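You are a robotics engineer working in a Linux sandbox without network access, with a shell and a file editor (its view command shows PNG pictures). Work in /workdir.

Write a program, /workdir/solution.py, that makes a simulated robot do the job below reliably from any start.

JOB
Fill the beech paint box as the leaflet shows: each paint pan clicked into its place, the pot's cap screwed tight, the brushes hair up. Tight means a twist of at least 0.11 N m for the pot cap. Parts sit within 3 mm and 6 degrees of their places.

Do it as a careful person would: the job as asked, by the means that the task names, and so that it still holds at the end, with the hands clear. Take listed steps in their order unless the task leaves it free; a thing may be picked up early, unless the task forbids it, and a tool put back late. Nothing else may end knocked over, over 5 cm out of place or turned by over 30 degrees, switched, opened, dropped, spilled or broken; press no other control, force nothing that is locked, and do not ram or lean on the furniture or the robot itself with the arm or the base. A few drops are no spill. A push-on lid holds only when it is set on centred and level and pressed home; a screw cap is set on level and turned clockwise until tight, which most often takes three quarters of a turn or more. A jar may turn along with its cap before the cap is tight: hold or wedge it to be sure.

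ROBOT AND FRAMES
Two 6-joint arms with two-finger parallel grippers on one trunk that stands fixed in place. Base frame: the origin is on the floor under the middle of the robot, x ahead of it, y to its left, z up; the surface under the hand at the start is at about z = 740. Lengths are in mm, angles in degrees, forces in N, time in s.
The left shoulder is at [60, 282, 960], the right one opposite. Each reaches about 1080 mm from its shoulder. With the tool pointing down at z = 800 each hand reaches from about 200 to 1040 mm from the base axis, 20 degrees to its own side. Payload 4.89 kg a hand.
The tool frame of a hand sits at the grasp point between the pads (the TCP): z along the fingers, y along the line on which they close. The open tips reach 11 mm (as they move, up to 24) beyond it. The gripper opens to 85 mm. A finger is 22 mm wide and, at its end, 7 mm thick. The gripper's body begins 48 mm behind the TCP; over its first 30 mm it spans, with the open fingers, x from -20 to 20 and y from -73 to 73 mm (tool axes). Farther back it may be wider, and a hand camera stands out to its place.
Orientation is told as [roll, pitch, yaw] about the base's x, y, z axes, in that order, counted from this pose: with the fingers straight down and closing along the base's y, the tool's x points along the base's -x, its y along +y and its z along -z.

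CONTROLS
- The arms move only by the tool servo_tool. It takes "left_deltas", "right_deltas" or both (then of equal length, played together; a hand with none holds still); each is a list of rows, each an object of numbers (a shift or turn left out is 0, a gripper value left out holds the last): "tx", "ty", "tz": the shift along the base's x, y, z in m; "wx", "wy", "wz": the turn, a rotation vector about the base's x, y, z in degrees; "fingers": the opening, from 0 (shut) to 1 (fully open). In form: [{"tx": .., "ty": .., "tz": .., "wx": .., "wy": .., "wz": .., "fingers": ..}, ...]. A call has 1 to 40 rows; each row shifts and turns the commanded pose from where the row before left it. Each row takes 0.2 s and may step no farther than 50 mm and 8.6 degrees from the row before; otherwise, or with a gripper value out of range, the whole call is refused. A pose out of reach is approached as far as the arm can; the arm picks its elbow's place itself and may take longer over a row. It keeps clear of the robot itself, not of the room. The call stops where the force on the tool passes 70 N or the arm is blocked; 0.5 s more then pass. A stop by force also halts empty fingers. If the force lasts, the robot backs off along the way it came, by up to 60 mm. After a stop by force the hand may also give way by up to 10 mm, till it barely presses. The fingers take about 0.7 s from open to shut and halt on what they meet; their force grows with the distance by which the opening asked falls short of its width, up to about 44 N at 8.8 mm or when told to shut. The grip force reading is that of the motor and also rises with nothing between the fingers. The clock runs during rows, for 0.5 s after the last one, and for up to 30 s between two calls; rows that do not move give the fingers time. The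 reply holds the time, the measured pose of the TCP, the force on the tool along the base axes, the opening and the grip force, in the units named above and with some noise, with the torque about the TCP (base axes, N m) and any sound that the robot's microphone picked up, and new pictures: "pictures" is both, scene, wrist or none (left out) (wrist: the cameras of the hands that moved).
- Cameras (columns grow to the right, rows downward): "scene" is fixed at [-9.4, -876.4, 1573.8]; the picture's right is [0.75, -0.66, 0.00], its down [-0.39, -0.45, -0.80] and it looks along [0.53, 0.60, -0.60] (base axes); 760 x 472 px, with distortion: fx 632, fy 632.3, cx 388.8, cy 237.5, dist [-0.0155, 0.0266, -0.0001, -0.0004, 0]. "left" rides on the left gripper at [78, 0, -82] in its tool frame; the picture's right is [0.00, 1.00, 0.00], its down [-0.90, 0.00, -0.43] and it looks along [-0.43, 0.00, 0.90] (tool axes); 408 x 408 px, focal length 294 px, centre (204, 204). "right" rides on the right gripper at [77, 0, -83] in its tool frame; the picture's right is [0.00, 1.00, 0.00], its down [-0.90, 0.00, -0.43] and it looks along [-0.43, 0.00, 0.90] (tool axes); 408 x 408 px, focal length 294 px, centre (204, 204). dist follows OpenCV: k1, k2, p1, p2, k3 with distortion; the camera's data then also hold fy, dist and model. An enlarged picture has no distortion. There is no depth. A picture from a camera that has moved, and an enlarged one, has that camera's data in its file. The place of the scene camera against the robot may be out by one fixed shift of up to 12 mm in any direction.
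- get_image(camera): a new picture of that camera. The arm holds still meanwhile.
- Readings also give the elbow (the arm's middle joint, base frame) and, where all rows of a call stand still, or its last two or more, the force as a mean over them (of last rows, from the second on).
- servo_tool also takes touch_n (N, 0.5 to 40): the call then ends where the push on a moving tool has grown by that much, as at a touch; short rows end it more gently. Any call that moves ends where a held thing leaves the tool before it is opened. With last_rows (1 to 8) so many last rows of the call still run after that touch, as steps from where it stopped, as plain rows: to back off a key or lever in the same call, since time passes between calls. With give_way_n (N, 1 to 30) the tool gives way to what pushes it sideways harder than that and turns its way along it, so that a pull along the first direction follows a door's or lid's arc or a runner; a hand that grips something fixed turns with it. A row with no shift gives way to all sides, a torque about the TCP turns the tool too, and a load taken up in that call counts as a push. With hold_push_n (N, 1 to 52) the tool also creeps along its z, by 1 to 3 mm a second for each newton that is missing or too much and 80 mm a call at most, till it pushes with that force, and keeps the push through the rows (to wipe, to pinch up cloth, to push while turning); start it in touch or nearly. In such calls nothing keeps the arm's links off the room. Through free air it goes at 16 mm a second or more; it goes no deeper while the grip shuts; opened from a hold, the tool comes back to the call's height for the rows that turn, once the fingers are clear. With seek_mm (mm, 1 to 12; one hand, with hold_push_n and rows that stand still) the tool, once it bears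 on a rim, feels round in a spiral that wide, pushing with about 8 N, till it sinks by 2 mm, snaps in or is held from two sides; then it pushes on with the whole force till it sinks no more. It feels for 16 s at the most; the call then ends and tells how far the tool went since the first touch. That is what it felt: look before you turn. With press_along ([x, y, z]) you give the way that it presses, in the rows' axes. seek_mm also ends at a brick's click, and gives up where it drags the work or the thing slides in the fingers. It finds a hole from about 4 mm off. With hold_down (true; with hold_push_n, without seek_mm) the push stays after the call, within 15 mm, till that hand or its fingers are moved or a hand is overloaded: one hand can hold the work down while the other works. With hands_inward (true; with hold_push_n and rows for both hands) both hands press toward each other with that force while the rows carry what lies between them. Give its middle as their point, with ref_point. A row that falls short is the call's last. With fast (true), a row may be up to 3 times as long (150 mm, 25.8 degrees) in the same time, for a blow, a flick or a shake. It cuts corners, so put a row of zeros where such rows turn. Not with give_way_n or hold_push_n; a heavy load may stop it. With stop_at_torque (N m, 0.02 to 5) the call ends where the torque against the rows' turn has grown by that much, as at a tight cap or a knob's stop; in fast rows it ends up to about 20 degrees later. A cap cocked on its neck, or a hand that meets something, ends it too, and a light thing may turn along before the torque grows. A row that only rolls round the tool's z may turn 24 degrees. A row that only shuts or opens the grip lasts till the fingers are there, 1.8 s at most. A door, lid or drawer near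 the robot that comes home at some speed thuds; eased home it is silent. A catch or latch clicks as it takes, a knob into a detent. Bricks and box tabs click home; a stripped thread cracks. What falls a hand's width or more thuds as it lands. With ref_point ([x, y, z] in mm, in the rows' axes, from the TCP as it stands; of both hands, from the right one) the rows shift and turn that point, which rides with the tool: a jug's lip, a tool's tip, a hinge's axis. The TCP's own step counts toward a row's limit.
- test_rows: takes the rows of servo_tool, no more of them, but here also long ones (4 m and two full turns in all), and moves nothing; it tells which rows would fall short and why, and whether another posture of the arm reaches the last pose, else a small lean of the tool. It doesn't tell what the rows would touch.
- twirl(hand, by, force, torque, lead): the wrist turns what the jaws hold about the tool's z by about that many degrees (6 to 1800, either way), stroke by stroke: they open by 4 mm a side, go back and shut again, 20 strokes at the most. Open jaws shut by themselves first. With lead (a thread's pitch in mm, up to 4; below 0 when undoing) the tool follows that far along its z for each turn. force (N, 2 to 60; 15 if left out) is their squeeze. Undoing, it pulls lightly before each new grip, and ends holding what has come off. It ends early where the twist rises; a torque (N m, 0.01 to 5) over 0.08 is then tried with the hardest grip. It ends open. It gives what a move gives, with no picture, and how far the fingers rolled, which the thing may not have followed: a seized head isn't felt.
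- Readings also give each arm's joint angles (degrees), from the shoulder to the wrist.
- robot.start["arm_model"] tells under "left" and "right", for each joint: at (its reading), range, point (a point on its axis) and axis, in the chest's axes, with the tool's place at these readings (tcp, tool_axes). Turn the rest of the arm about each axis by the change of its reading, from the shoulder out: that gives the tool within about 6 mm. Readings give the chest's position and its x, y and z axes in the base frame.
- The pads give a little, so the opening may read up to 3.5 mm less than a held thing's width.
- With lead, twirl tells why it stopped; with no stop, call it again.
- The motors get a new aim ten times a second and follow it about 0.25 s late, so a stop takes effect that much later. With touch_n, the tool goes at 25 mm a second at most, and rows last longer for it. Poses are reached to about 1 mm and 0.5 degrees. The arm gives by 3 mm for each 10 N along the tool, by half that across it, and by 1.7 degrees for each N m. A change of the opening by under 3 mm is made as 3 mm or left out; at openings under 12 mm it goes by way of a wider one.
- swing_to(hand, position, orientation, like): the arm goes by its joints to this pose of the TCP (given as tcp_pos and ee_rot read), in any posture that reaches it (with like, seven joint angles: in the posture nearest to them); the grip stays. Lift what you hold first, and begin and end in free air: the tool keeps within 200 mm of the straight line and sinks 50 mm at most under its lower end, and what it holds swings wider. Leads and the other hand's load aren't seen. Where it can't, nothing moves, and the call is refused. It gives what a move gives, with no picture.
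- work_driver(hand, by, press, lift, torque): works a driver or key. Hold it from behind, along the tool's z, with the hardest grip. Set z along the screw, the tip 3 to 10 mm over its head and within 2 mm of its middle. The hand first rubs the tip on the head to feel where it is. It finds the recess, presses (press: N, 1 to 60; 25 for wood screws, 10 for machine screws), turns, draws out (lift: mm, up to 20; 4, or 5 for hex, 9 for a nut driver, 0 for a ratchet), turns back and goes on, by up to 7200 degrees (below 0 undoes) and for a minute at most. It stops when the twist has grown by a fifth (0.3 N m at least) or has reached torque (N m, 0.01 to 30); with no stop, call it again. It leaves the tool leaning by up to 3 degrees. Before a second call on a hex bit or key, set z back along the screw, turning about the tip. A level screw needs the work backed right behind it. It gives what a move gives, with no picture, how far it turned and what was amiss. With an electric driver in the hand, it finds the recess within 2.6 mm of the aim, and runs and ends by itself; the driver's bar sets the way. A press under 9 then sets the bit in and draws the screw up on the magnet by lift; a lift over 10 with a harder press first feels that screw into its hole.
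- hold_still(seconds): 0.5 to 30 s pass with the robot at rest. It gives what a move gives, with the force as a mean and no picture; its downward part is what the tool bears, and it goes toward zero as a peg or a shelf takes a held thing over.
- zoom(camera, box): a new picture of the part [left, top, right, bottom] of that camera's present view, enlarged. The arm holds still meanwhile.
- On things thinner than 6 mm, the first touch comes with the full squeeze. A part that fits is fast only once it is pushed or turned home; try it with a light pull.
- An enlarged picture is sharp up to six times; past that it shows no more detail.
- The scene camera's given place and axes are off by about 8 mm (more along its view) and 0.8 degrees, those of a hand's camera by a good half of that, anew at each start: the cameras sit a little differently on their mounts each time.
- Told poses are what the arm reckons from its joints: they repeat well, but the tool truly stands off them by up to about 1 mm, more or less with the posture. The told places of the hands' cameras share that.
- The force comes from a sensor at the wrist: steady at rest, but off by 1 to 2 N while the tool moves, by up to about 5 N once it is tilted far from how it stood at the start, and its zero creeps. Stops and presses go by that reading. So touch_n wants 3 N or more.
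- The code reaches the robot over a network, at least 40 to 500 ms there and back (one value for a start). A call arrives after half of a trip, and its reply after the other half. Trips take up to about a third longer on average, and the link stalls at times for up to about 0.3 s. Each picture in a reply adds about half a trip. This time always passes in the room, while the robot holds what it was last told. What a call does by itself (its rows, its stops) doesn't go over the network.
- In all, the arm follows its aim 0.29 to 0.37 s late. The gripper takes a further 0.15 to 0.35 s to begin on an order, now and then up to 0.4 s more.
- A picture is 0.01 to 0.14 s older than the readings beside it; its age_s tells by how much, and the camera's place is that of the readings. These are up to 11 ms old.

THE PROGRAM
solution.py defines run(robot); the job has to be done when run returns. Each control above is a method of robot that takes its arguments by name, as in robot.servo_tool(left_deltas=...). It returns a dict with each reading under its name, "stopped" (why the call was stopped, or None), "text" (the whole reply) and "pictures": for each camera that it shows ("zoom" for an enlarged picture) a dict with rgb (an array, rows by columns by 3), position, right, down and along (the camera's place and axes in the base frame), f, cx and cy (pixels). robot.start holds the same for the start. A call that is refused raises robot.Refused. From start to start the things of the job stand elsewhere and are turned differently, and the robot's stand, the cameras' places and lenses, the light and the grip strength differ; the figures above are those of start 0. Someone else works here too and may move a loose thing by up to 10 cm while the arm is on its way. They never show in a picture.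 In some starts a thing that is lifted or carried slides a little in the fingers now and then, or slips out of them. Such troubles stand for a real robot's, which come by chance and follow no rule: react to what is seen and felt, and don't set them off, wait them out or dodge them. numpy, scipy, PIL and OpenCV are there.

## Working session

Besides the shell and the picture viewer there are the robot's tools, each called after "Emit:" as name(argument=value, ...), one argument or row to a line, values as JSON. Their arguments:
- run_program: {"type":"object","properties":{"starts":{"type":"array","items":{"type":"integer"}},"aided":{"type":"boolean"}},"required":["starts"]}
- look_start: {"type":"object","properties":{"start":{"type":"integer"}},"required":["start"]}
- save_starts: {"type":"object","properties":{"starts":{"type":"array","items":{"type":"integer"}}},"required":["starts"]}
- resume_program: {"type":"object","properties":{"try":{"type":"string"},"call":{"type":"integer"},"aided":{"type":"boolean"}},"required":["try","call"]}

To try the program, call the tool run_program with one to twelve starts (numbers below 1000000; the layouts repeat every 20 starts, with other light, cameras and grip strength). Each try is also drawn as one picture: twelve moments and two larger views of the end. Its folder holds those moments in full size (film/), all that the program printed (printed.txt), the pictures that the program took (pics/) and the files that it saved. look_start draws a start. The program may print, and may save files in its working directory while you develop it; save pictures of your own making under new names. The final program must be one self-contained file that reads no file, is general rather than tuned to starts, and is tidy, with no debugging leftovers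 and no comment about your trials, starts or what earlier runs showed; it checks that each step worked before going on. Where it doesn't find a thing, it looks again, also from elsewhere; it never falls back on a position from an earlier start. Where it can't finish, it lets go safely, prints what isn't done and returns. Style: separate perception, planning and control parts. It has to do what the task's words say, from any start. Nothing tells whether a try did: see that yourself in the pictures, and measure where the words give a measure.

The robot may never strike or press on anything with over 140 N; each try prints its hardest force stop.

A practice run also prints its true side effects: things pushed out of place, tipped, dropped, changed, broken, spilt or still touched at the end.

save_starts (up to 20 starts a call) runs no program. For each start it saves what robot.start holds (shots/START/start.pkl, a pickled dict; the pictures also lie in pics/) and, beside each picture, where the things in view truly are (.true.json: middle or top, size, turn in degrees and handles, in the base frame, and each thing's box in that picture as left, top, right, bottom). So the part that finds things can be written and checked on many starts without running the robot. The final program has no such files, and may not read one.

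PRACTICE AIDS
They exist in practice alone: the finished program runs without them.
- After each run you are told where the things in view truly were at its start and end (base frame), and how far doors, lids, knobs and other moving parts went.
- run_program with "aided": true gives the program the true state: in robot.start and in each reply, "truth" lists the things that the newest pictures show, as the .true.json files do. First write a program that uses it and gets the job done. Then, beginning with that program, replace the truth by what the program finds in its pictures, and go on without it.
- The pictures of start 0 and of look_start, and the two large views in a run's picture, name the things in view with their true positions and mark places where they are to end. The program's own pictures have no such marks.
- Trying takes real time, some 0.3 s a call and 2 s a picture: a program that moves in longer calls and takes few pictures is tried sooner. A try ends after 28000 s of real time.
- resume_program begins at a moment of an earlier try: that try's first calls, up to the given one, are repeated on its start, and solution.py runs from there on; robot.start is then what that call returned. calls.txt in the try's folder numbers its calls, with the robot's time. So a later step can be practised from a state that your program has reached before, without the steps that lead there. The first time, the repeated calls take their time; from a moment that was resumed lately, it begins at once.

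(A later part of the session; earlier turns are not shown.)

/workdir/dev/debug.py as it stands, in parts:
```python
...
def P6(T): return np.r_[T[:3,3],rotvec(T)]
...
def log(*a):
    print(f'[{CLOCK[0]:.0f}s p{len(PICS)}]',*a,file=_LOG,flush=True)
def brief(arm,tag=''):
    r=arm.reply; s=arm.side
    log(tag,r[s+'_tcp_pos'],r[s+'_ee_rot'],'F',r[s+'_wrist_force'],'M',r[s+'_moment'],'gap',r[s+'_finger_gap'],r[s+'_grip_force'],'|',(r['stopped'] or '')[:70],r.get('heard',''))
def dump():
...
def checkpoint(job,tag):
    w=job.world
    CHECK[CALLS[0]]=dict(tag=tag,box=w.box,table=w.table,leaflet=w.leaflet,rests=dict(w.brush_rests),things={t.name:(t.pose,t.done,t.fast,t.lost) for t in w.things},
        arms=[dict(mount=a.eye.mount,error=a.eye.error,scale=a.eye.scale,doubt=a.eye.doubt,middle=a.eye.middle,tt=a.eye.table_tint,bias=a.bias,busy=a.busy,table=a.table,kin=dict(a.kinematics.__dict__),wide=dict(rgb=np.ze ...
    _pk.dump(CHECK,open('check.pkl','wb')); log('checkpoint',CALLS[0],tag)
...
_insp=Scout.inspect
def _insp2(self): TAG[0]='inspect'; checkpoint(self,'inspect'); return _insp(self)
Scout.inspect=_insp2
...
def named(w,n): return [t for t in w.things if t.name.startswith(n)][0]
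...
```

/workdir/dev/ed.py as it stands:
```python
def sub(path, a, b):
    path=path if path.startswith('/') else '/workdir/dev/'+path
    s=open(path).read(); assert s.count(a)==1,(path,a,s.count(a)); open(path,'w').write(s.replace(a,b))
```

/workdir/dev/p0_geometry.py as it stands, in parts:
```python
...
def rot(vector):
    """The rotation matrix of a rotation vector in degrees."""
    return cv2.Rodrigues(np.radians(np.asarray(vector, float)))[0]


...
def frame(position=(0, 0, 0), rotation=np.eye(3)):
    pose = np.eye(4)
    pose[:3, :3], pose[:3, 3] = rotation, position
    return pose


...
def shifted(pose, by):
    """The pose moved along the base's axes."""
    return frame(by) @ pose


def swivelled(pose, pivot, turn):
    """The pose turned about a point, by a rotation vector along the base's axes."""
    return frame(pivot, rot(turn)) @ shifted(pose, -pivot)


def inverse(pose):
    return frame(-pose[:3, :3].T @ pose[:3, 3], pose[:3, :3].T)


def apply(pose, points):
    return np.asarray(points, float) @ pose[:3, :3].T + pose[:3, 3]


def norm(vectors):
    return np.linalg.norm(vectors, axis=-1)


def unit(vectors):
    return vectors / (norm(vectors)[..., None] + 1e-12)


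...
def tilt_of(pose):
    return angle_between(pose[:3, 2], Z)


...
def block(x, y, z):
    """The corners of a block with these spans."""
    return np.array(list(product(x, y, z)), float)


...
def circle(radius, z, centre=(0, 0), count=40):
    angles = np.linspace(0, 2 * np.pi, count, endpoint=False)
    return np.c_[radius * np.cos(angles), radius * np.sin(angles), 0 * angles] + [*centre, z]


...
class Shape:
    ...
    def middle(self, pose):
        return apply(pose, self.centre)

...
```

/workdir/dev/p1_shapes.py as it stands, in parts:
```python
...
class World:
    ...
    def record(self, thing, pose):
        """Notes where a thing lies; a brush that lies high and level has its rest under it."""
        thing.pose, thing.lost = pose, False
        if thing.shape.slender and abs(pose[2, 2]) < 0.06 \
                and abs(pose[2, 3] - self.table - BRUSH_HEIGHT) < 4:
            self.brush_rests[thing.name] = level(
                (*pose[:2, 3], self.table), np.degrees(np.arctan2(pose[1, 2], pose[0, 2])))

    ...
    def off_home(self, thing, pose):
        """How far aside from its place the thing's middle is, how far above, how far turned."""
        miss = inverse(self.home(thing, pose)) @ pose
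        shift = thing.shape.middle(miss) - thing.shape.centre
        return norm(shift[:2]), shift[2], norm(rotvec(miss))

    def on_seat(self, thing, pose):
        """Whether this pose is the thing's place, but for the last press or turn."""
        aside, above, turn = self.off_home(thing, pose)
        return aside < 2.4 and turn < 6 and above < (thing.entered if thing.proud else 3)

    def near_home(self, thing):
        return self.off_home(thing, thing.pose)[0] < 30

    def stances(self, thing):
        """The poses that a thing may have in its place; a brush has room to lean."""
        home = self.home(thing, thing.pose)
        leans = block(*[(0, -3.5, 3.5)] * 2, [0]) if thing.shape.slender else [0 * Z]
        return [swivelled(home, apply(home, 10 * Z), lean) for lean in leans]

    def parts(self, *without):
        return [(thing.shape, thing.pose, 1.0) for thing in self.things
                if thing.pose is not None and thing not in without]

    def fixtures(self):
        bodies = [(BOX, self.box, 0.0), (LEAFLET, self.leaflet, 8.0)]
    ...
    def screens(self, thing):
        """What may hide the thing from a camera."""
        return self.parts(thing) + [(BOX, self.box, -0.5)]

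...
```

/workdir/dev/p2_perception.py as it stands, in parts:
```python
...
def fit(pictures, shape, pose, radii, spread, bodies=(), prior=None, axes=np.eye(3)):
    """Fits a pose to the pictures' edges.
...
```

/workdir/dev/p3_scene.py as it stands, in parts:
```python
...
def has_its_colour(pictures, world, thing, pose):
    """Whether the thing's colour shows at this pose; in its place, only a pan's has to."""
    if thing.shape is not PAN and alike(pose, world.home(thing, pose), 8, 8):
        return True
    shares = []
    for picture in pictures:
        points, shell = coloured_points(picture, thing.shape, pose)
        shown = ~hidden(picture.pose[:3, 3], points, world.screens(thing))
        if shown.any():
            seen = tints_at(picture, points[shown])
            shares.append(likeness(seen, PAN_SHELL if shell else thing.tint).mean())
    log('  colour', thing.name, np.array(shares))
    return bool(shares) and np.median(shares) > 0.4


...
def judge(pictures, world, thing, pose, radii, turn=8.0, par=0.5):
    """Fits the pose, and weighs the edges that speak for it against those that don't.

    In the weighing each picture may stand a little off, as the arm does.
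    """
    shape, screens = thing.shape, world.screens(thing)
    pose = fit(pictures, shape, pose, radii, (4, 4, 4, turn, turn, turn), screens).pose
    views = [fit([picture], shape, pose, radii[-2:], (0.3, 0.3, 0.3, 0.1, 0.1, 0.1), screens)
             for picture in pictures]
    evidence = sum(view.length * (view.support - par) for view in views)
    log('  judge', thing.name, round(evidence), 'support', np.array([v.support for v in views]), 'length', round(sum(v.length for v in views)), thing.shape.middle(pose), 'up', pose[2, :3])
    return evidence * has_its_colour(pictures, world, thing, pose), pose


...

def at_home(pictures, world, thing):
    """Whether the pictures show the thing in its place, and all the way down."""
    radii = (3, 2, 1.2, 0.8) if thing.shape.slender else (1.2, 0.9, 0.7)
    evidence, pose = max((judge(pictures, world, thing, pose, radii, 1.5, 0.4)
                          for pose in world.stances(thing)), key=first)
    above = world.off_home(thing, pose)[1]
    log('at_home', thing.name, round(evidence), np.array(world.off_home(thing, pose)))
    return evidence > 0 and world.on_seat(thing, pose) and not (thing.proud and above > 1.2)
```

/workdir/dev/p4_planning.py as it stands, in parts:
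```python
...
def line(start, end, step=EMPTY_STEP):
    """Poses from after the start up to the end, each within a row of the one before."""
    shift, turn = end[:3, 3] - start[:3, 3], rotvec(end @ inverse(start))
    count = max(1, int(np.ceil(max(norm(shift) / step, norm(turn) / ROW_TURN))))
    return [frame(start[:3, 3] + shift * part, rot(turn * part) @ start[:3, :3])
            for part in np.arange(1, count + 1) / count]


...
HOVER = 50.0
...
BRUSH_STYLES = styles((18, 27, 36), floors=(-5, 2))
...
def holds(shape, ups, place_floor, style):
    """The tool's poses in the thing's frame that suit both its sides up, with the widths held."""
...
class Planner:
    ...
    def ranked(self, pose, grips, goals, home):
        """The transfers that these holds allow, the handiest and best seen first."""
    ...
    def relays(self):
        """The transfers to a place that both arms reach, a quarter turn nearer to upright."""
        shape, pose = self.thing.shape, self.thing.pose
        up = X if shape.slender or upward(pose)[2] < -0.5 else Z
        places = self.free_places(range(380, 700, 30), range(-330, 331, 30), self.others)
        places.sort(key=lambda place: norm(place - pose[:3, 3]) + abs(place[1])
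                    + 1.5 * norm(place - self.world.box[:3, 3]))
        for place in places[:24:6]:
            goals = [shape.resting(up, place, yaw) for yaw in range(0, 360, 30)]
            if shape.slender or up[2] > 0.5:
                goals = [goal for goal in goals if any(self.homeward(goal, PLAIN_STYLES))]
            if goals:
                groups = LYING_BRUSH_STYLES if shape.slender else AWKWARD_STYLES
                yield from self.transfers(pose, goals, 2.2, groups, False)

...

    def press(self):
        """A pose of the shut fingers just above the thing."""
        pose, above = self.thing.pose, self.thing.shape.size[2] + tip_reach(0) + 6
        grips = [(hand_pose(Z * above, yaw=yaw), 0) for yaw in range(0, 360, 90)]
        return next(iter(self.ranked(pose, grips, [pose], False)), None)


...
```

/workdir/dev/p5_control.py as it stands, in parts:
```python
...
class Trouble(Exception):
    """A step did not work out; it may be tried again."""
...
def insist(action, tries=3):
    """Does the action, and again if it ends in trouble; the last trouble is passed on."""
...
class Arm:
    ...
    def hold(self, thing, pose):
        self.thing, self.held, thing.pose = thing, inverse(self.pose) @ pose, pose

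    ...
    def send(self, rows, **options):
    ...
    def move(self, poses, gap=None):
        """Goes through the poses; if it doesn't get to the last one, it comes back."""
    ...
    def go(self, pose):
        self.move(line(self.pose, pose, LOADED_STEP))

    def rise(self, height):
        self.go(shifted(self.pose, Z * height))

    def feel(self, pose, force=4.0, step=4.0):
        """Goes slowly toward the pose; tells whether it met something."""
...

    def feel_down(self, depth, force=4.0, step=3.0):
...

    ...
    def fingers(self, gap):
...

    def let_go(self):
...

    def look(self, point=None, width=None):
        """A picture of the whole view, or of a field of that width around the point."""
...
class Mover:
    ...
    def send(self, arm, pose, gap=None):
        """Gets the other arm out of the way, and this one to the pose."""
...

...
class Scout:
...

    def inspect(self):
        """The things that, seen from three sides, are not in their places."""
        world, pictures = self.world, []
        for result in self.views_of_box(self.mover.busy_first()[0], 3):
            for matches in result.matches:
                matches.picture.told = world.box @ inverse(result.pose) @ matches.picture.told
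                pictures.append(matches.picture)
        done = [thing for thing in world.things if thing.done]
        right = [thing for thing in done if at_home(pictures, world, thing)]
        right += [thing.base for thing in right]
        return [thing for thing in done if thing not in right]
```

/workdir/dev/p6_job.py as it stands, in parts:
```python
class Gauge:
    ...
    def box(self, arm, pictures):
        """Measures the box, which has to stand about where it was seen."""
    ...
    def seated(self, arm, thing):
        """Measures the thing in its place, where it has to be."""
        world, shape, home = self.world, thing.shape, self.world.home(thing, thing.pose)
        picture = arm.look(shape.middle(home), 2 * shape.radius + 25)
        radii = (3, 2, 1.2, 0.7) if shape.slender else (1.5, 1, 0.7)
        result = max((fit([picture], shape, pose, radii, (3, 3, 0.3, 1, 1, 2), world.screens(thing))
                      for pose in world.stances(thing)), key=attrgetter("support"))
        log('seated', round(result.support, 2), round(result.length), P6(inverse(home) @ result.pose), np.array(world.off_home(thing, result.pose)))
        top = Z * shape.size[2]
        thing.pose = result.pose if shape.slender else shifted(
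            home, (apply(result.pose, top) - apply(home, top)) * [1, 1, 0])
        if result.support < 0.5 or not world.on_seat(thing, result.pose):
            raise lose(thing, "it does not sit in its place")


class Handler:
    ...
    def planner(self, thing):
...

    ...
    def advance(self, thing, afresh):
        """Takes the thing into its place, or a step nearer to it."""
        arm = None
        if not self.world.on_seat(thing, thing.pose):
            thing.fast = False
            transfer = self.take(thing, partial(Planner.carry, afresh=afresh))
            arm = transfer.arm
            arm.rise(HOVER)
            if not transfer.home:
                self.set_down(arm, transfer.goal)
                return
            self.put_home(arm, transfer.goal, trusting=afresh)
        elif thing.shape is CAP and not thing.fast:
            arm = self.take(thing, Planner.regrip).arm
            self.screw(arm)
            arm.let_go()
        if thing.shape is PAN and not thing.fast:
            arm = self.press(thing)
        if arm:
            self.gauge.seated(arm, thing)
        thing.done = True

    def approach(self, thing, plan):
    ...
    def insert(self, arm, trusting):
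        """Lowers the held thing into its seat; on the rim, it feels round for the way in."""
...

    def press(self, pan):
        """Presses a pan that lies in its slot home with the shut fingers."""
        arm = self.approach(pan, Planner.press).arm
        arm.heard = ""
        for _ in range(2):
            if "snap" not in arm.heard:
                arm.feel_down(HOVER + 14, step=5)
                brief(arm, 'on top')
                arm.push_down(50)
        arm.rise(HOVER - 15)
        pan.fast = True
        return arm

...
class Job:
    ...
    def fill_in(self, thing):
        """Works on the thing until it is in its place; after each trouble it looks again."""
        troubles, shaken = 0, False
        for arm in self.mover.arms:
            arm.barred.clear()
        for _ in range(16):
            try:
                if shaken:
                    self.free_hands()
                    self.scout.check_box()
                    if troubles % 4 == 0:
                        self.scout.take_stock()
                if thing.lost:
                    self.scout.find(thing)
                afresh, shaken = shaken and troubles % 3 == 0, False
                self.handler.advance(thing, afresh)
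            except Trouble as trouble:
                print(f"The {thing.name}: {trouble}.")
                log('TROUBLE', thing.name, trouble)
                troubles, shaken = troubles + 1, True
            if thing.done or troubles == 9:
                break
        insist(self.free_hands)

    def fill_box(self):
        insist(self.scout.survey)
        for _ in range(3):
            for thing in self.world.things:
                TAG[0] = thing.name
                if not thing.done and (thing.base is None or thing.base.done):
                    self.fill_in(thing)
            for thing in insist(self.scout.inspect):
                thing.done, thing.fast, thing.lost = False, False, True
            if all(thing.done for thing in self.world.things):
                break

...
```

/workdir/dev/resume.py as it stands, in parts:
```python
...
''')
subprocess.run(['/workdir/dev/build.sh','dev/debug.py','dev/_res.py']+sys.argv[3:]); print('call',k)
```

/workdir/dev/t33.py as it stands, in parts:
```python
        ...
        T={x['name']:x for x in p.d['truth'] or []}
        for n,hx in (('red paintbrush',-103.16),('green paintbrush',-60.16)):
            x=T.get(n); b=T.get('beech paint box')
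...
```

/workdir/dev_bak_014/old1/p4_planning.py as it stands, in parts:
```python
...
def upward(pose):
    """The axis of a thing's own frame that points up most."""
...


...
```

```bash
cd /workdir; awk '/checkpoint.*inspect/{f=1} f' runs/016_start13/log.txt | grep -vE "colour|pan|eraser|dish| pot| cap" | cut -c1-200 | head -80; cat dev/t23.py
```

```text
[735s p226] checkpoint 507 inspect
[743s p229] view_box 0.95 [-0.39  0.49  0.7   0.04 -0.16  0.05]
[750s p232] view_box 0.93 [-0.17  0.6   0.42  0.04  0.    0.05]
[754s p235] view_box 0.93 [-0.01  0.63  0.75 -0.25 -0.12 -0.01]
[754s p235]   judge red brush 212 support [0.78 0.81 0.   0.82 0.64 0.   0.89 0.63 0.  ] length 512 [710.97  43.15 829.89] up [ 0. -0.  1.]
[754s p235]   judge red brush -97 support [0.16 0.19 0.   0.21 0.32 0.   0.28 0.52 0.  ] length 584 [708.64  42.51 829.72] up [-0.06 -0.03  1.  ]
[754s p235]   judge red brush -103 support [0.15 0.29 0.   0.13 0.36 0.   0.17 0.67 0.  ] length 507 [713.23  42.78 829.27] up [0.08 0.01 1.  ]
[754s p235]   judge red brush 80 support [0.18 0.29 0.   0.8  0.63 0.   0.68 0.44 0.  ] length 500 [711.23  44.11 828.49] up [-0.01  0.03  1.  ]
[754s p235]   judge red brush -73 support [0.49 0.58 0.   0.16 0.29 0.   0.14 0.5  0.  ] length 546 [708.03  44.94 829.18] up [-0.1   0.02  1.  ]
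[754s p235]   judge red brush -1 support [0.05 0.21 0.   0.18 0.44 0.   0.88 0.65 0.  ] length 480 [713.07  46.58 828.82] up [0.03 0.09 1.  ]
[754s p235]   judge red brush -31 support [0.19 0.15 0.   0.65 0.66 0.   0.22 0.67 0.  ] length 536 [711.06  41.32 829.14] up [ 0.02 -0.08  1.  ]
[754s p235]   judge red brush -45 support [0.16 0.12 0.   0.23 0.08 0.   0.74 0.47 0.  ] length 611 [708.31  39.6  829.01] up [-0.03 -0.08  1.  ]
[754s p235]   judge red brush -43 support [0.43 0.64 0.   0.2  0.4  0.   0.11 0.57 0.  ] length 515 [713.86  41.05 829.63] up [ 0.1  -0.03  0.99]
[754s p235] at_home red brush 212 [0.2  0.27 0.28]
[754s p235]   judge green brush -58 support [0.52 0.65 0.   0.19 0.38 0.   0.1  0.29 0.  ] length 761 [718.43   1.32 829.12] up [-0.01  0.01  1.  ]
[754s p235]   judge green brush 87 support [0.32 0.38 0.   0.31 0.68 0.   0.81 0.84 0.  ] length 744 [716.56   2.81 826.91] up [0.05 0.06 1.  ]
[754s p235]   judge green brush -227 support [0.09 0.19 0.   0.07 0.2  0.   0.06 0.13 0.  ] length 773 [721.83   0.78 828.49] up [-0.04 -0.07  1.  ]
[754s p235]   judge green brush 27 support [0.11 0.2  0.   0.26 0.71 0.   0.77 0.85 0.  ] length 750 [717.78   4.41 827.42] up [ 0.08 -0.03  1.  ]
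[754s p235]   judge green brush 307 support [0.85 0.83 0.   0.68 0.82 0.   0.9  0.85 0.  ] length 754 [716.96   3.33 828.59] up [0.06 0.02 1.  ]
[754s p235]   judge green brush -209 support [0.09 0.14 0.   0.08 0.2  0.   0.13 0.26 0.  ] length 765 [721.68   4.22 827.87] up [-0.   -0.08  1.  ]
[754s p235]   judge green brush -72 support [0.53 0.68 0.   0.16 0.26 0.   0.09 0.2  0.  ] length 756 [719.59  -0.23 826.78] up [-0.07  0.01  1.  ]
[754s p235]   judge green brush -40 support [0.23 0.35 0.24 0.44 0.85 0.   0.18 0.24 0.  ] length 782 [716.9   -1.18 828.73] up [-0.05  0.1   0.99]
[754s p235]   judge green brush -117 support [0.51 0.68 0.   0.08 0.1  0.   0.06 0.05 0.  ] length 751 [722.03  -3.13 827.86] up [-0.09 -0.    1.  ]
[754s p235] at_home green brush 307 [3.59 0.37 3.81]
[754s p235] checkpoint 519 green brush
[754s p235] find green brush [719.6    0.9  828.22] 20
[768s p238]   judge green brush -130 support [0.08 0.47 0.13] length 550 [693.54 -23.67 770.03] up [ 1.   -0.02 -0.  ]
[768s p238]   judge green brush -90 support [0.12 0.64 0.12] length 460 [692.68 -23.03 768.58] up [1.   0.05 0.  ]
[768s p238]   judge green brush -114 support [0.14 0.24 0.27] length 408 [718.66   0.33 830.15] up [-0.01 -0.01  1.  ]
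[768s p238]   judge green brush -94 support [0.16 0.26 0.34] length 392 [716.66   1.9  827.55] up [0.03 0.07 1.  ]
[768s p238]   judge green brush -131 support [0.05 0.39 0.12] length 405 [722.66   1.87 828.33] up [-0.05 -0.06  1.  ]
[768s p238]   judge green brush -95 support [0.3  0.31 0.16] length 394 [718.23   4.12 826.96] up [ 0.05 -0.05  1.  ]
[768s p238]   judge green brush 68 support [0.62 0.64 0.76] length 392 [716.72   3.18 827.51] up [0.07 0.02 1.  ]
[768s p238]   judge green brush -147 support [0.1  0.25 0.06] length 400 [722.17   3.49 827.49] up [ 0.01 -0.09  1.  ]
[768s p238]   judge green brush -92 support [0.04 0.24 0.48] length 401 [719.28  -2.07 828.7 ] up [-0.05  0.03  1.  ]
[768s p238]   judge green brush -126 support [0.12 0.21 0.19] length 393 [717.18  -1.95 827.67] up [-0.02  0.1   1.  ]
[768s p238]   judge green brush -152 support [0.04 0.2  0.15] length 409 [722.23  -2.41 828.31] up [-0.09 -0.04  1.  ]
[768s p238] locate green brush evidence 68 [716.72   3.18 827.51] up [0.07 0.02 1.  ]
[768s p238] plan green brush right True [   1.99  -11.28   74.47 -101.26 -120.68  -24.31] 9 [719.6    0.9  828.22]
[774s p239] lying green brush 0.37 [-0.83  0.51  0.07  0.32  0.05  3.71]
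[774s p239] TROUBLE green brush it is not where it was
[778s p242] view_box 0.95 [-0.01 -0.08  0.7   0.03  0.03  0.04]
[778s p242] find green brush [719.48   0.92 828.22] 20
[786s p245]   judge green brush -105 support [0.23 0.12 0.5 ] length 579 [693.84 -24.46 770.43] up [ 0.98 -0.21 -0.01]
[786s p245]   judge green brush -84 support [0.35 0.27 0.47] length 694 [692.93 -19.5  771.9 ] up [ 1.    0.04 -0.02]
[786s p245]   judge green brush -83 support [0.24 0.29 0.22] length 331 [718.13   0.96 827.83] up [-0.02  0.    1.  ]
[786s p245]   judge green brush -65 support [0.27 0.36 0.25] length 323 [716.95   1.05 827.51] up [0.05 0.05 1.  ]
[786s p245]   judge green brush -123 support [0.04 0.12 0.22] length 339 [722.81   1.42 828.06] up [-0.06 -0.04  1.  ]
[786s p245]   judge green brush -104 support [0.08 0.1  0.33] length 335 [719.41   3.77 828.22] up [ 0.04 -0.06  1.  ]
[786s p245]   judge green brush 55 support [0.49 0.71 0.7 ] length 335 [716.42   3.49 828.07] up [ 0.08 -0.    1.  ]
[786s p245]   judge green brush -113 support [0.1  0.07 0.31] length 338 [722.08   3.33 826.63] up [ 0.   -0.09  1.  ]
[786s p245]   judge green brush -62 support [0.18 0.45 0.21] length 335 [719.1   -1.91 827.91] up [-0.05  0.05  1.  ]
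[786s p245]   judge green brush -94 support [0.34 0.16 0.23] length 324 [716.73  -2.01 829.23] up [0.02 0.1  0.99]
[786s p245]   judge green brush -117 support [0.1  0.15 0.23] length 350 [721.71  -1.97 829.25] up [-0.1  -0.01  1.  ]
[786s p245] locate green brush evidence 55 [716.42   3.49 828.07] up [ 0.08 -0.    1.  ]
[786s p245] plan green brush right True [   8.77   -7.36   74.47  -52.72 -144.84  -12.66] 9 [719.48   0.92 828.22]
[793s p246] lying green brush 0.18 [-4.88 -3.82  0.37 -0.22  0.02 -2.74]
[793s p246] TROUBLE green brush it is not where it was
[796s p249] view_box 0.96 [-0.09 -0.07  0.45  0.13  0.1   0.01]
[796s p249] find green brush [719.37   1.01 828.22] 20
[805s p252]   judge green brush -113 support [0.3  0.28 0.36] length 631 [737.53  -7.41 763.93] up [ 1.   -0.02  0.02]
[805s p252]   judge green brush -191 support [0.21 0.07 0.35] length 700 [740.   -15.23 774.33] up [ 0.95  0.16 -0.26]
[805s p252]   judge green brush -113 support [0.21 0.13 0.25] length 364 [719.26   0.85 827.69] up [-0.   -0.01  1.  ]
[805s p252]   judge green brush -79 support [0.49 0.11 0.22] length 359 [715.66   0.18 826.07] up [0.05 0.04 1.  ]
[805s p252]   judge green brush -137 support [0.19 0.07 0.15] length 373 [722.36   0.85 827.97] up [-0.04 -0.04  1.  ]
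[805s p252]   judge green brush -115 support [0.08 0.04 0.52] length 358 [718.99   4.82 826.94] up [ 0.05 -0.05  1.  ]
[805s p252]   judge green brush -111 support [0.25 0.1  0.23] length 359 [716.56   4.22 827.79] up [ 0.08 -0.03  1.  ]
[805s p252]   judge green brush -152 support [0.07 0.03 0.21] length 372 [722.44   4.36 828.31] up [-0.01 -0.08  1.  ]
[805s p252]   judge green brush -70 support [0.19 0.48 0.22] length 373 [719.34  -3.16 827.06] up [-0.06  0.04  1.  ]
[805s p252]   judge green brush 61 support [0.69 0.76 0.53] length 373 [716.5   -1.37 827.72] up [0.01 0.08 1.  ]
[805s p252]   judge green brush -135 support [0.18 0.11 0.16] length 378 [722.47  -2.45 828.05] up [-0.08  0.    1.  ]
[805s p252] locate green brush evidence 61 [716.5   -1.37 827.72] up [0.01 0.08 1.  ]
[805s p252] plan green brush right True [  -5.72   -9.9    74.44 -141.25  -81.55  -33.91] 9 [719.37   1.01 828.22]
[812s p253] lying green brush 0.18 [-6.77  2.11  0.53  0.18  0.    2.35]
[812s p253] TROUBLE green brush it is not where it was
[815s p256] view_box 0.96 [-0.09  0.23  0.34  0.17  0.07 -0.01]
[815s p256] find green brush [719.6    1.13 828.22] 20
[823s p259]   judge green brush -97 support [0.33 0.12 0.4 ] length 574 [736.82  -3.6  763.27] up [ 1.   -0.01  0.02]
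[823s p259]   judge green brush -79 support [0.38 0.04 0.45] length 561 [738.   -10.26 762.9 ] up [0.97 0.22 0.05]
[823s p259]   judge green brush -129 support [0.14 0.14 0.15] length 363 [719.     1.13 827.46] up [-0.02 -0.01  1.  ]
# t23.py RUN name "[idx]" reach : reruns locate
exec(open('dev/lib.py').read())
D,P=load_run(sys.argv[1]); idx=eval(sys.argv[3]); w=world_at(P[idx[0]]); t=named(w,sys.argv[2]); t.pose=None; t0=time.time()
pose=locate([P[i] for i in idx],w,t,P[idx[0]].d['point'],int(sys.argv[4])); print(time.time()-t0)
montage([overlay(P[i],[(t.shape,pose)] if pose is not None else [],1.5) for i in idx],3,'viz/m.png',1)
```

```bash
cd /workdir; cat > dev/e.py <<'EOF'
import sys; sys.path.insert(0,'/workdir/dev')
from ed import sub
sub('p1_shapes.py','''    def near_home(self, thing):
        return self.off_home(thing, thing.pose)[0] < 30

    def stances(self, thing):
        """The poses that a thing may have in its place; a brush has room to lean."""
        home = self.home(thing, thing.pose)
        leans = block(*[(0, -3.5, 3.5)] * 2, [0]) if thing.shape.slender else [0 * Z]
''','''    def near_home(self, thing):
        return self.off_home(thing, thing.pose)[0] < 30

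    def in_hole(self, thing, pose):
        """Whether this is the pose of a brush with its foot in its hole, upright or not."""
        foot = inverse(self.home(thing)) @ pose
        return thing.shape.slender and norm(foot[:3, 3]) < 4 and tilt_of(foot) < 10

    def stances(self, thing):
        """The poses that a thing may have in its place; a brush has room to lean."""
        home, leans = self.home(thing, thing.pose), [0 * Z]
        if thing.shape.slender:
            leans += [*circle(2.8, 0, count=8), *circle(4.6, 0, count=14)]
''')
sub('p3_scene.py','''def at_home(pictures, world, thing):
    """Whether the pictures show the thing in its place, and all the way down."""
''','''def pose_at_home(pictures, world, thing):
    """The pose at which the pictures show the thing at its place; None if they don't."""
''')
sub('p3_scene.py','''    above = world.off_home(thing, pose)[1]
    log('at_home', thing.name, round(evidence), np.array(world.off_home(thing, pose)))
    return evidence > 0 and world.on_seat(thing, pose) and not (thing.proud and above > 1.2)
''','''    log('at_home', thing.name, round(evidence), np.array(world.off_home(thing, pose)))
    return pose if evidence > 0 else None
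''')
sub('p1_shapes.py','''    def near_home(self, thing):
''','''    def at_home(self, thing, pose):
        """Whether this pose is the thing's place, all the way down."""
        return self.on_seat(thing, pose) and not (thing.proud and self.off_home(thing, pose)[1] > 1.2)

    def near_home(self, thing):
''')
sub('p5_control.py','''    def inspect(self):
        """The things that, seen from three sides, are not in their places."""
''','''    def inspect(self, things):
        """Looks at the box from three sides; a thing that isn't in its place is done no more."""
''')
sub('p5_control.py','''        done = [thing for thing in world.things if thing.done]
        right = [thing for thing in done if at_home(pictures, world, thing)]
        right += [thing.base for thing in right]
        return [thing for thing in done if thing not in right]
''','''        poses = {thing: pose_at_home(pictures, world, thing) for thing in things}
        right = [thing for thing, pose in poses.items()
                 if pose is not None and world.at_home(thing, pose)]
        for thing, pose in poses.items():
            if not any(thing in (each, each.base) for each in right):
                thing.done, thing.fast, thing.lost = False, False, True
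                if pose is not None and world.in_hole(thing, pose):
                    world.record(thing, pose)
''')
sub('p4_planning.py','''        shape, pose = self.thing.shape, self.thing.pose
        up = X if shape.slender''','''        shape, pose = self.thing.shape, self.thing.pose
        if shape.slender and upward(pose)[2]:
            return
        up = X if shape.slender''')
sub('p4_planning.py','''    def press(self):
''','''    def righting(self):
        """A hold on a brush as it should stand, with the jaws closing against its lean."""
        home = self.world.home(self.thing)
        lean = unit((inverse(home) @ self.thing.pose)[:3, 2] * [1, 1, 0])
        for aside in (0, 20, -20, 35, -35, 50, -50):
            grips = [grip for way in (90, -90) for style in chain(*BRUSH_STYLES) for grip in
                     holds(self.thing.shape, (rot(Z * (way + aside)) @ lean, Z), 0, style)]
            for transfer in self.ranked(home, grips, [home], True):
                return transfer
        return None

    def press(self):
''')
sub('p6_job.py','''        """Measures the thing in its place, where it has to be."""
        world, shape, home = self.world, thing.shape, self.world.home(thing, thing.pose)
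        picture = arm.look(shape.middle(home), 2 * shape.radius + 25)
        radii = (3, 2, 1.2, 0.7) if shape.slender else (1.5, 1, 0.7)
        result = max((fit([picture], shape, pose, radii, (3, 3, 0.3, 1, 1, 2), world.screens(thing))
                      for pose in world.stances(thing)), key=attrgetter("support"))
''','''        """Measures the thing in its place, where it has to be."""
        world, shape, home = self.world, thing.shape, self.world.home(thing, thing.pose)
        result = fit([arm.look(shape.middle(home), 2 * shape.radius + 25)], shape, home,
                     (1.5, 1, 0.7), (3, 3, 0.3, 1, 1, 2), world.screens(thing))
''')
sub('p6_job.py','''        thing.pose = result.pose if shape.slender else shifted(
            home, (apply(result.pose, top) - apply(home, top)) * [1, 1, 0])
''','''        thing.pose = shifted(home, (apply(result.pose, top) - apply(home, top)) * [1, 1, 0])
''')
sub('p6_job.py','''        arm = None
        if not self.world.on_seat(thing, thing.pose):
            thing.fast = False
''','''        arm = None
        if self.world.in_hole(thing, thing.pose):
            self.straighten(thing)
        elif not self.world.on_seat(thing, thing.pose):
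            thing.fast = False
''')
sub('p6_job.py','''        if arm:
            self.gauge.seated(arm, thing)
''','''        if arm and not thing.shape.slender:
            self.gauge.seated(arm, thing)
''')
sub('p6_job.py','''    def press(self, pan):
''','''    def straighten(self, brush):
        """Shuts the fingers for a moment on a brush that leans in its hole."""
        if self.world.on_seat(brush, brush.pose):
            return
        transfer = self.planner(brush).righting()
        if transfer is None:
            raise Trouble("no hand can get at it")
        arm = transfer.arm
        log('righting', arm.side, P6(transfer.hold), brush.pose[:3, 2], (transfer.goal @ transfer.hold)[:3, 1])
        self.mover.send(arm, transfer.goal @ transfer.hold @ frame(-Z * HOVER), 30)
        self.gauge.box(arm, [arm.look()])
        if not arm.feel(self.world.home(brush) @ transfer.hold @ frame(-Y * arm.eye.middle)):
            arm.fingers(0)
            brief(arm, 'righted')
        arm.let_go()
        brush.pose = self.world.home(brush)

    def press(self, pan):
''')
sub('p6_job.py','''                self.handler.advance(thing, afresh)
''','''                self.handler.advance(thing, afresh)
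                if thing.done and thing.shape.slender:
                    self.scout.inspect([thing])
''')
sub('p6_job.py','''            for thing in insist(self.scout.inspect):
                thing.done, thing.fast, thing.lost = False, False, True
''','''            insist(partial(self.scout.inspect, [thing for thing in self.world.things if thing.done]))
''')
sub('debug.py','''def _insp2(self): TAG[0]='inspect'; checkpoint(self,'inspect'); return _insp(self)''','''def _insp2(self,things):
    if len(things)>1: TAG[0]='inspect'; checkpoint(self,'inspect')
    return _insp(self,things)''')
sub('p3_scene.py','''    log('  judge', thing.name''','''    if evidence > -30: log('  judge', thing.name''')
sub('p3_scene.py','''    log('  colour', thing.name, np.array(shares))
''','')
EOF
python3 dev/e.py
cat > dev/exp5.py <<'EOF'

def true_of(arm,thing):
    arm.look(thing.shape.middle(thing.pose),170)
    for x in TRUTH[0]:
        if x['name']==thing.name.replace(' brush',' paintbrush'): return x
def force(arm):
    arm.send([{}]*2); return np.array(arm.reply[arm.side+'_wrist_force'])
def EXP(job):
    w,h,m=job.world,job.handler,job.mover
    b=named(w,'red brush'); job.fill_in(b); log('done',b.done)
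    rng=np.random.default_rng(0); res={}
    home=w.home(b)
    for k in range(60):
        strat='ABCD'[k%4]
        if k%12==0:
            a=rng.uniform(0,360); b.pose=swivelled(home,home[:3,3],rot(Z*a)@X*.5); tr=h.planner(b).righting(); arm=tr.arm
            m.send(arm,tr.goal@tr.hold@frame(-Z*HOVER),30); h.gauge.box(arm,[arm.look()]); home=w.home(b); log('hold',arm.side,P6(tr.hold))
        g=home@tr.hold@frame(-Y*arm.eye.middle)
        arm.move(line(arm.pose,g@frame(-Z*HOVER)),30); arm.feel(g); arm.fingers(0)
        arm.rise(12); f0=force(arm)
        arm.go(shifted(arm.pose,np.r_[rng.normal(0,.45,2),0]))
        arm.feel_down(24); f1=force(arm); z=arm.pose[2,3]-g[2,3]
        if strat in 'BC': arm.rise(1.2)
        if strat=='D': arm.send([{}]*4,give_way_n=1)
        f2=force(arm); z2=arm.pose[2,3]-g[2,3]
        if strat=='C': arm.fingers(12.2)
        arm.let_go(); b.pose=home
        t=true_of(arm,b); res.setdefault(strat,[]).append(t['tilt'])
        log(strat,'tilt',t['tilt'],'off',np.array(t['centre'][:2])-home[:2,3],'fwd',g[:2,2],'F',f1-f0,f2-f0,'z',round(z,1),round(z2,1))
        if t['tilt']>1:
            for _ in range(3):
                job.scout.inspect([b])
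                if b.done: break
                h.advance(b,False)
            home=w.home(b); m.send(arm,home@tr.hold@frame(-Z*HOVER),30); h.gauge.box(arm,[arm.look()]); home=w.home(b)
    print(res)
EOF
python3 dev/resume.py 016_start13 "red brush" dev/exp5.py
```

```text
2501 solution.py
call 473
```

Emit:
resume_program(
  try="016_start13",
  call=473,
  aided=true,
)

```text
start 13: the program ran to its end; ended at 881 s after 121 calls; force stops 0; side effects: none; picture: runs/017_start13/film.png
truly, at the start (base frame, mm): beech paint box middle [674.0, -70.0, 763.0], turned -78.0 degrees; red paintbrush middle [697.0, -317.0, 756.0], turned 180.0 degrees; green paintbrush middle [746.0, -314.0, 756.0], turned 4.0 degrees; mixing dish middle [634.0, -407.0, 748.0], turned -88.0 degrees; square water pot middle [482.0, -296.0, 762.0], turned -145.0 degrees; block eraser middle [655.0, -479.0, 748.0], turned 63.0 degrees; yellow paint pan middle [687.0, 109.0, 745.0], turned 105.0 degrees; orange paint pan middle [933.0, 156.0, 745.0], turned 119.0 degrees; red paint pan middle [510.0, 61.0, 745.0], turned 34.0 degrees; pink paint pan middle [516.0, 130.0, 745.0], turned 95.0 degrees; purple paint pan middle [900.0, 207.0, 745.0], turned -80.0 degrees; blue paint pan middle [514.0, -81.0, 745.0], turned -178.0 degrees; teal paint pan middle [614.0, 113.0, 745.0], turned 137.0 degrees; green paint pan middle [783.0, 339.0, 745.0], turned 43.0 degrees; beige paint pan middle [480.0, -28.0, 745.0], turned -25.0 degrees; brown paint pan middle [810.0, -53.0, 745.0], turned -172.0 degrees
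truly, at the end (base frame, mm): beech paint box middle [674.0, -70.0, 763.0], turned -78.0 degrees; red paintbrush middle [713.0, 46.0, 830.0], turned -29.0 degrees; green paintbrush middle [746.0, -314.0, 756.0], turned 4.0 degrees; mixing dish middle [656.0, -158.0, 763.0], turned -86.0 degrees; square water pot middle [725.0, -144.0, 770.0], turned -169.0 degrees; block eraser middle [731.0, -54.0, 763.0], turned 102.0 degrees; yellow paint pan middle [663.0, 31.0, 766.0], turned 102.0 degrees; orange paint pan middle [668.0, 9.0, 766.0], turned 102.0 degrees; red paint pan middle [673.0, -14.0, 766.0], turned 102.0 degrees; pink paint pan middle [677.0, -36.0, 766.0], turned 102.0 degrees; purple paint pan middle [682.0, -58.0, 766.0], turned -78.0 degrees; blue paint pan middle [687.0, -80.0, 766.0], turned 102.0 degrees; teal paint pan middle [610.0, 20.0, 766.0], turned 102.0 degrees; green paint pan middle [614.0, -3.0, 766.0], turned 102.0 degrees; beige paint pan middle [619.0, -25.0, 766.0], turned -78.0 degrees; brown paint pan middle [624.0, -47.0, 766.0], turned 102.0 degrees
Traceback (most recent call last):
  File "solution.py", line 2422, in run
    try: MAIN(robot)
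         ~~~~^^^^^^^
  File "solution.py", line 2465, in MAIN
    CALLS[0]=473; EXP(restore(_Count(robot),_C))
                  ~~~^^^^^^^^^^^^^^^^^^^^^^^^^^^
  File "solution.py", line 2499, in EXP
    h.advance(b,False)
    ~~~~~~~~~^^^^^^^^^
  File "solution.py", line 2118, in advance
    self.straighten(thing)
    ~~~~~~~~~~~~~~~^^^^^^^
  File "solution.py", line 2262, in straighten
    self.mover.send(arm, transfer.goal @ transfer.hold @ frame(-Z * HOVER), 30)
    ~~~~~~~~~~~~~~~^^^^^^^^^^^^^^^^^^^^^^^^^^^^^^^^^^^^^^^^^^^^^^^^^^^^^^^^^^^^
  File "solution.py", line 1808, in send
    self.travel(arm, pose, gap)
    ~~~~~~~~~~~^^^^^^^^^^^^^^^^
  File "solution.py", line 1798, in travel
    arm.move(path, gap)
    ~~~~~~~~^^^^^^^^^^^
  File "solution.py", line 1723, in move
    raise Trouble("the arm did not get where it was sent")
<run_path>.Trouble: the arm did not get where it was sent
cpu 12.776589435 clock 880.4 pics 31
```

```bash
cd /workdir; cut -c1-250 runs/017_start13/log.txt; tail -5 runs/017_start13/calls.txt | cut -c1-600
```

```text
[682s p0] checkpoint 473 red brush
[682s p0] plan red brush right True [  17.2     0.     60.76   -0.   -117.     -0.  ] 9 [710.13  43.59 830.03]
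[687s p1] lying red brush 0.7 [ 0.37 -0.41  0.43  0.04 -0.13 -0.  ]
[693s p1] gripped [698.3, -312.8, 772.9] [0.1, -27.0, 91.9] F [-0.3, -0.6, 0.4] M [0.06, -0.07, -0.02] gap 8.4 35.4 |  
[693s p2] grip 0.38 172 [-0.   0.   0.3 -0.   0.  -0. ] [-45.74  -0.11  41.61  -0.   116.95   0.  ]
[699s p3] load 0.52 0.08 [-0.01  0.    0.08 -0.    0.01 -0.  ]
[699s p4] box 0.96 649 [ 0.07 -0.46 -0.08 -0.07  0.07 -0.03]
[701s p5] load 0.45 0.03 [-0.    0.    0.03 -0.    0.   -0.  ]
[701s p6] box 0.96 704 [-0.13 -0.21  0.65  0.03 -0.14 -0.1 ]
[701s p6] miss [-0.31  0.26 26.08 -0.31 -0.26 -0.  ]
[705s p6] touch at 0.3 [-0.33  0.06] [695.8, 48.0, 825.5] [-0.8, 63.1, 161.2] F [1.5, -1.8, -2.1] M [0.08, -0.29, 0.14] gap 8.4 36.0 | stopped in row 12 (right hand): the force on the tool changed by as mu 
[710s p9] view_box 0.93 [ 0.77  0.46 -0.57 -0.03  0.05  0.07]
[715s p12] view_box 0.91 [ 0.08  0.53 -0.55  0.15  0.05  0.14]
[720s p15] view_box 0.93 [ 0.46  1.08 -1.11 -0.03  0.12  0.15]
[720s p15]   judge red brush 241 support [0.9  0.7  0.   0.67 0.65 0.   0.81 0.88 0.  ] length 581 [711.45  43.28 830.  ] up [ 0.01 -0.    1.  ]
[720s p15]   judge red brush 22 support [0.21 0.53 0.   0.11 0.3  0.   0.78 0.88 0.  ] length 582 [712.15  41.92 828.91] up [ 0.04 -0.03  1.  ]
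[720s p15]   judge red brush 16 support [0.17 0.52 0.   0.11 0.31 0.   0.81 0.86 0.  ] length 591 [712.22  41.83 829.73] up [ 0.05 -0.03  1.  ]
[720s p15]   judge red brush 245 support [0.89 0.7  0.   0.67 0.68 0.   0.85 0.86 0.  ] length 583 [711.46  43.29 829.95] up [ 0.01 -0.    1.  ]
[720s p15]   judge red brush 256 support [0.93 0.7  0.   0.67 0.66 0.   0.87 0.87 0.  ] length 583 [711.47  43.28 829.9 ] up [ 0.01 -0.    1.  ]
[720s p15]   judge red brush 26 support [0.15 0.52 0.   0.24 0.28 0.   0.78 0.87 0.  ] length 573 [710.33  45.65 830.17] up [-0.04  0.06  1.  ]
[720s p15]   judge red brush 29 support [0.16 0.48 0.   0.22 0.29 0.   0.79 0.88 0.  ] length 572 [710.28  45.66 829.85] up [-0.05  0.06  1.  ]
[720s p15]   judge red brush 5 support [0.46 0.73 0.   0.37 0.64 0.   0.26 0.43 0.  ] length 558 [710.29  43.09 828.52] up [-0.03 -0.02  1.  ]
[720s p15]   judge red brush 49 support [0.75 0.73 0.   0.18 0.6  0.   0.27 0.42 0.  ] length 563 [710.44  42.67 829.48] up [-0.02 -0.03  1.  ]
[720s p15]   judge red brush 24 support [0.24 0.38 0.   0.12 0.27 0.   0.8  0.86 0.  ] length 594 [712.88  40.51 829.21] up [ 0.07 -0.06  1.  ]
[720s p15]   judge red brush 24 support [0.24 0.35 0.   0.14 0.28 0.   0.77 0.88 0.  ] length 601 [712.9   40.45 829.65] up [ 0.07 -0.06  1.  ]
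[720s p15]   judge red brush 144 support [0.88 0.7  0.   0.36 0.64 0.   0.46 0.75 0.  ] length 587 [711.94  43.54 829.37] up [0.03 0.02 1.  ]
[720s p15]   judge red brush 19 support [0.78 0.67 0.   0.12 0.55 0.   0.18 0.28 0.  ] length 604 [713.37  44.42 828.71] up [0.06 0.06 1.  ]
[720s p15]   judge red brush 24 support [0.15 0.48 0.   0.23 0.24 0.   0.77 0.88 0.  ] length 572 [710.25  45.78 829.46] up [-0.05  0.06  1.  ]
[720s p15]   judge red brush -7 support [0.1  0.26 0.   0.1  0.21 0.   0.78 0.88 0.  ] length 567 [709.76  46.69 828.46] up [-0.06  0.07  1.  ]
[720s p15]   judge red brush 3 support [0.14 0.39 0.   0.08 0.2  0.   0.77 0.88 0.  ] length 561 [709.9   46.3  828.59] up [-0.06  0.06  1.  ]
[720s p15]   judge red brush -21 support [0.73 0.7  0.   0.18 0.22 0.   0.06 0.12 0.  ] length 552 [707.67  41.   828.8 ] up [-0.05 -0.07  1.  ]
[720s p15] at_home red brush 256 [0.84 0.28 0.63]
[720s p15] done True
[730s p16] box 0.95 753 [ 0.34 -0.51 -0.06 -0.01 -0.01 -0.01]
[730s p16] hold right [   5.25   -6.84   78.54 -152.77   75.37   24.2 ]
[748s p17] A tilt 0 off [0.78 0.14] fwd [0.2  0.23] F [-0.3  0.2  0.9] [-0.3  0.   0.6] z -0.6 -0.5
[768s p18] B tilt 0 off [ 0.78 -0.86] fwd [0.2  0.23] F [0.  0.3 1. ] [0.  0.6 0.3] z -0.5 1.0
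[788s p19] C tilt 0 off [0.78 0.14] fwd [0.2  0.23] F [ 0.  -0.2  0.9] [0.4 0.2 0.5] z -0.6 0.5
[808s p20] D tilt 0 off [1.78 0.14] fwd [0.2  0.23] F [-0.2 -0.1  0.5] [0.  0.1 0.3] z 0.2 0.2
[827s p21] A tilt 0 off [0.78 0.14] fwd [0.2  0.23] F [0.4 0.3 0.6] [0.2 0.3 0.8] z -0.1 -0.1
[846s p22] B tilt 3 off [2.78 3.14] fwd [0.2  0.23] F [-0.4 -0.1  0.6] [-0.5 -0.2 -0.1] z -0.8 0.2
[850s p25] view_box 0.96 [-0.01 -0.08 -0.02  0.06  0.02 -0.09]
[856s p28] view_box 0.93 [-0.33  0.49  0.   -0.03  0.05 -0.01]
[860s p31] view_box 0.95 [-0.08  0.45  0.21 -0.03 -0.03 -0.13]
[860s p31]   judge red brush 162 support [0.82 0.81 0.   0.27 0.61 0.   0.87 0.73 0.  ] length 601 [712.23  45.19 827.83] up [ 0.02 -0.01  1.  ]
[860s p31]   judge red brush 99 support [0.72 0.83 0.   0.17 0.18 0.   0.86 0.72 0.  ] length 595 [710.31  43.03 828.82] up [-0.02  0.04  1.  ]
[860s p31]   judge red brush 18 support [0.14 0.35 0.   0.8  0.88 0.   0.16 0.63 0.  ] length 607 [713.72  43.66 828.76] up [-0.03 -0.06  1.  ]
[860s p31]   judge red brush 255 support [0.79 0.81 0.   0.84 0.86 0.   0.87 0.73 0.  ] length 602 [712.87  45.77 830.04] up [ 0.04 -0.04  1.  ]
[860s p31]   judge red brush 275 support [0.87 0.81 0.   0.84 0.88 0.   0.91 0.73 0.  ] length 602 [712.81  45.91 829.97] up [ 0.05 -0.04  1.  ]
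[860s p31]   judge red brush 274 support [0.87 0.81 0.   0.85 0.86 0.   0.91 0.69 0.  ] length 602 [712.8   45.91 830.01] up [ 0.05 -0.04  1.  ]
[860s p31]   judge red brush 101 support [0.79 0.83 0.   0.14 0.26 0.   0.77 0.77 0.  ] length 597 [710.66  43.56 830.28] up [-0.    0.03  1.  ]
[860s p31]   judge red brush 89 support [0.82 0.81 0.   0.09 0.1  0.   0.77 0.76 0.  ] length 600 [709.75  42.45 828.38] up [-0.02  0.05  1.  ]
[860s p31]   judge red brush 79 support [0.72 0.83 0.   0.1  0.11 0.   0.81 0.72 0.  ] length 598 [709.58  42.24 827.22] up [-0.03  0.05  1.  ]
[860s p31]   judge red brush -11 support [0.14 0.28 0.   0.75 0.81 0.   0.12 0.47 0.  ] length 618 [714.09  42.55 828.44] up [-0.06 -0.06  1.  ]
[860s p31]   judge red brush -15 support [0.1  0.22 0.   0.79 0.86 0.   0.13 0.44 0.  ] length 628 [714.39  42.07 828.56] up [-0.07 -0.07  1.  ]
[860s p31]   judge red brush -1 support [0.15 0.27 0.   0.78 0.86 0.   0.12 0.53 0.  ] length 615 [714.04  42.91 828.71] up [-0.05 -0.07  1.  ]
[860s p31]   judge red brush 81 support [0.23 0.74 0.   0.77 0.88 0.   0.35 0.73 0.  ] length 603 [713.22  45.   830.13] up [ 0.02 -0.05  1.  ]
[860s p31]   judge red brush 274 support [0.88 0.79 0.   0.83 0.88 0.   0.91 0.7  0.  ] length 603 [712.82  45.93 829.89] up [ 0.05 -0.05  1.  ]
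[860s p31]   judge red brush 271 support [0.86 0.79 0.   0.83 0.88 0.   0.91 0.73 0.  ] length 603 [712.81  45.92 829.9 ] up [ 0.05 -0.05  1.  ]
[860s p31]   judge red brush 271 support [0.85 0.79 0.   0.85 0.88 0.   0.91 0.7  0.  ] length 602 [712.81  45.91 829.93] up [ 0.05 -0.04  1.  ]
[860s p31]   judge red brush 41 support [0.67 0.78 0.   0.06 0.05 0.   0.68 0.71 0.  ] length 613 [708.14  40.76 828.18] up [-0.03  0.06  1.  ]
[860s p31]   judge red brush 58 support [0.77 0.78 0.   0.05 0.05 0.   0.69 0.67 0.  ] length 609 [708.03  40.6  827.07] up [-0.03  0.07  1.  ]
[860s p31]   judge red brush 70 support [0.66 0.83 0.   0.06 0.1  0.   0.86 0.73 0.  ] length 603 [708.94  41.49 826.7 ] up [-0.04  0.06  1.  ]
[860s p31] at_home red brush 275 [3.54 0.35 3.64]
[860s p31] righting right [ -11.72  -12.59   60.76 -124.64  -54.26  -76.38] [0.03 0.05 1.  ] [-0.52 -0.85  0.  ]
[872s p31] missed [656.3, 66.5, 849.8] [-19.8, 57.3, 125.4] F [1.0, -1.7, -3.0] M [0.01, -0.22, 0.07] gap 30.0 0.0 |  
590 859.8 s zoom
591 860.2 s zoom
592 860.6 s zoom
593 872.4 s servo_tool
594 880.4 s servo_tool
```

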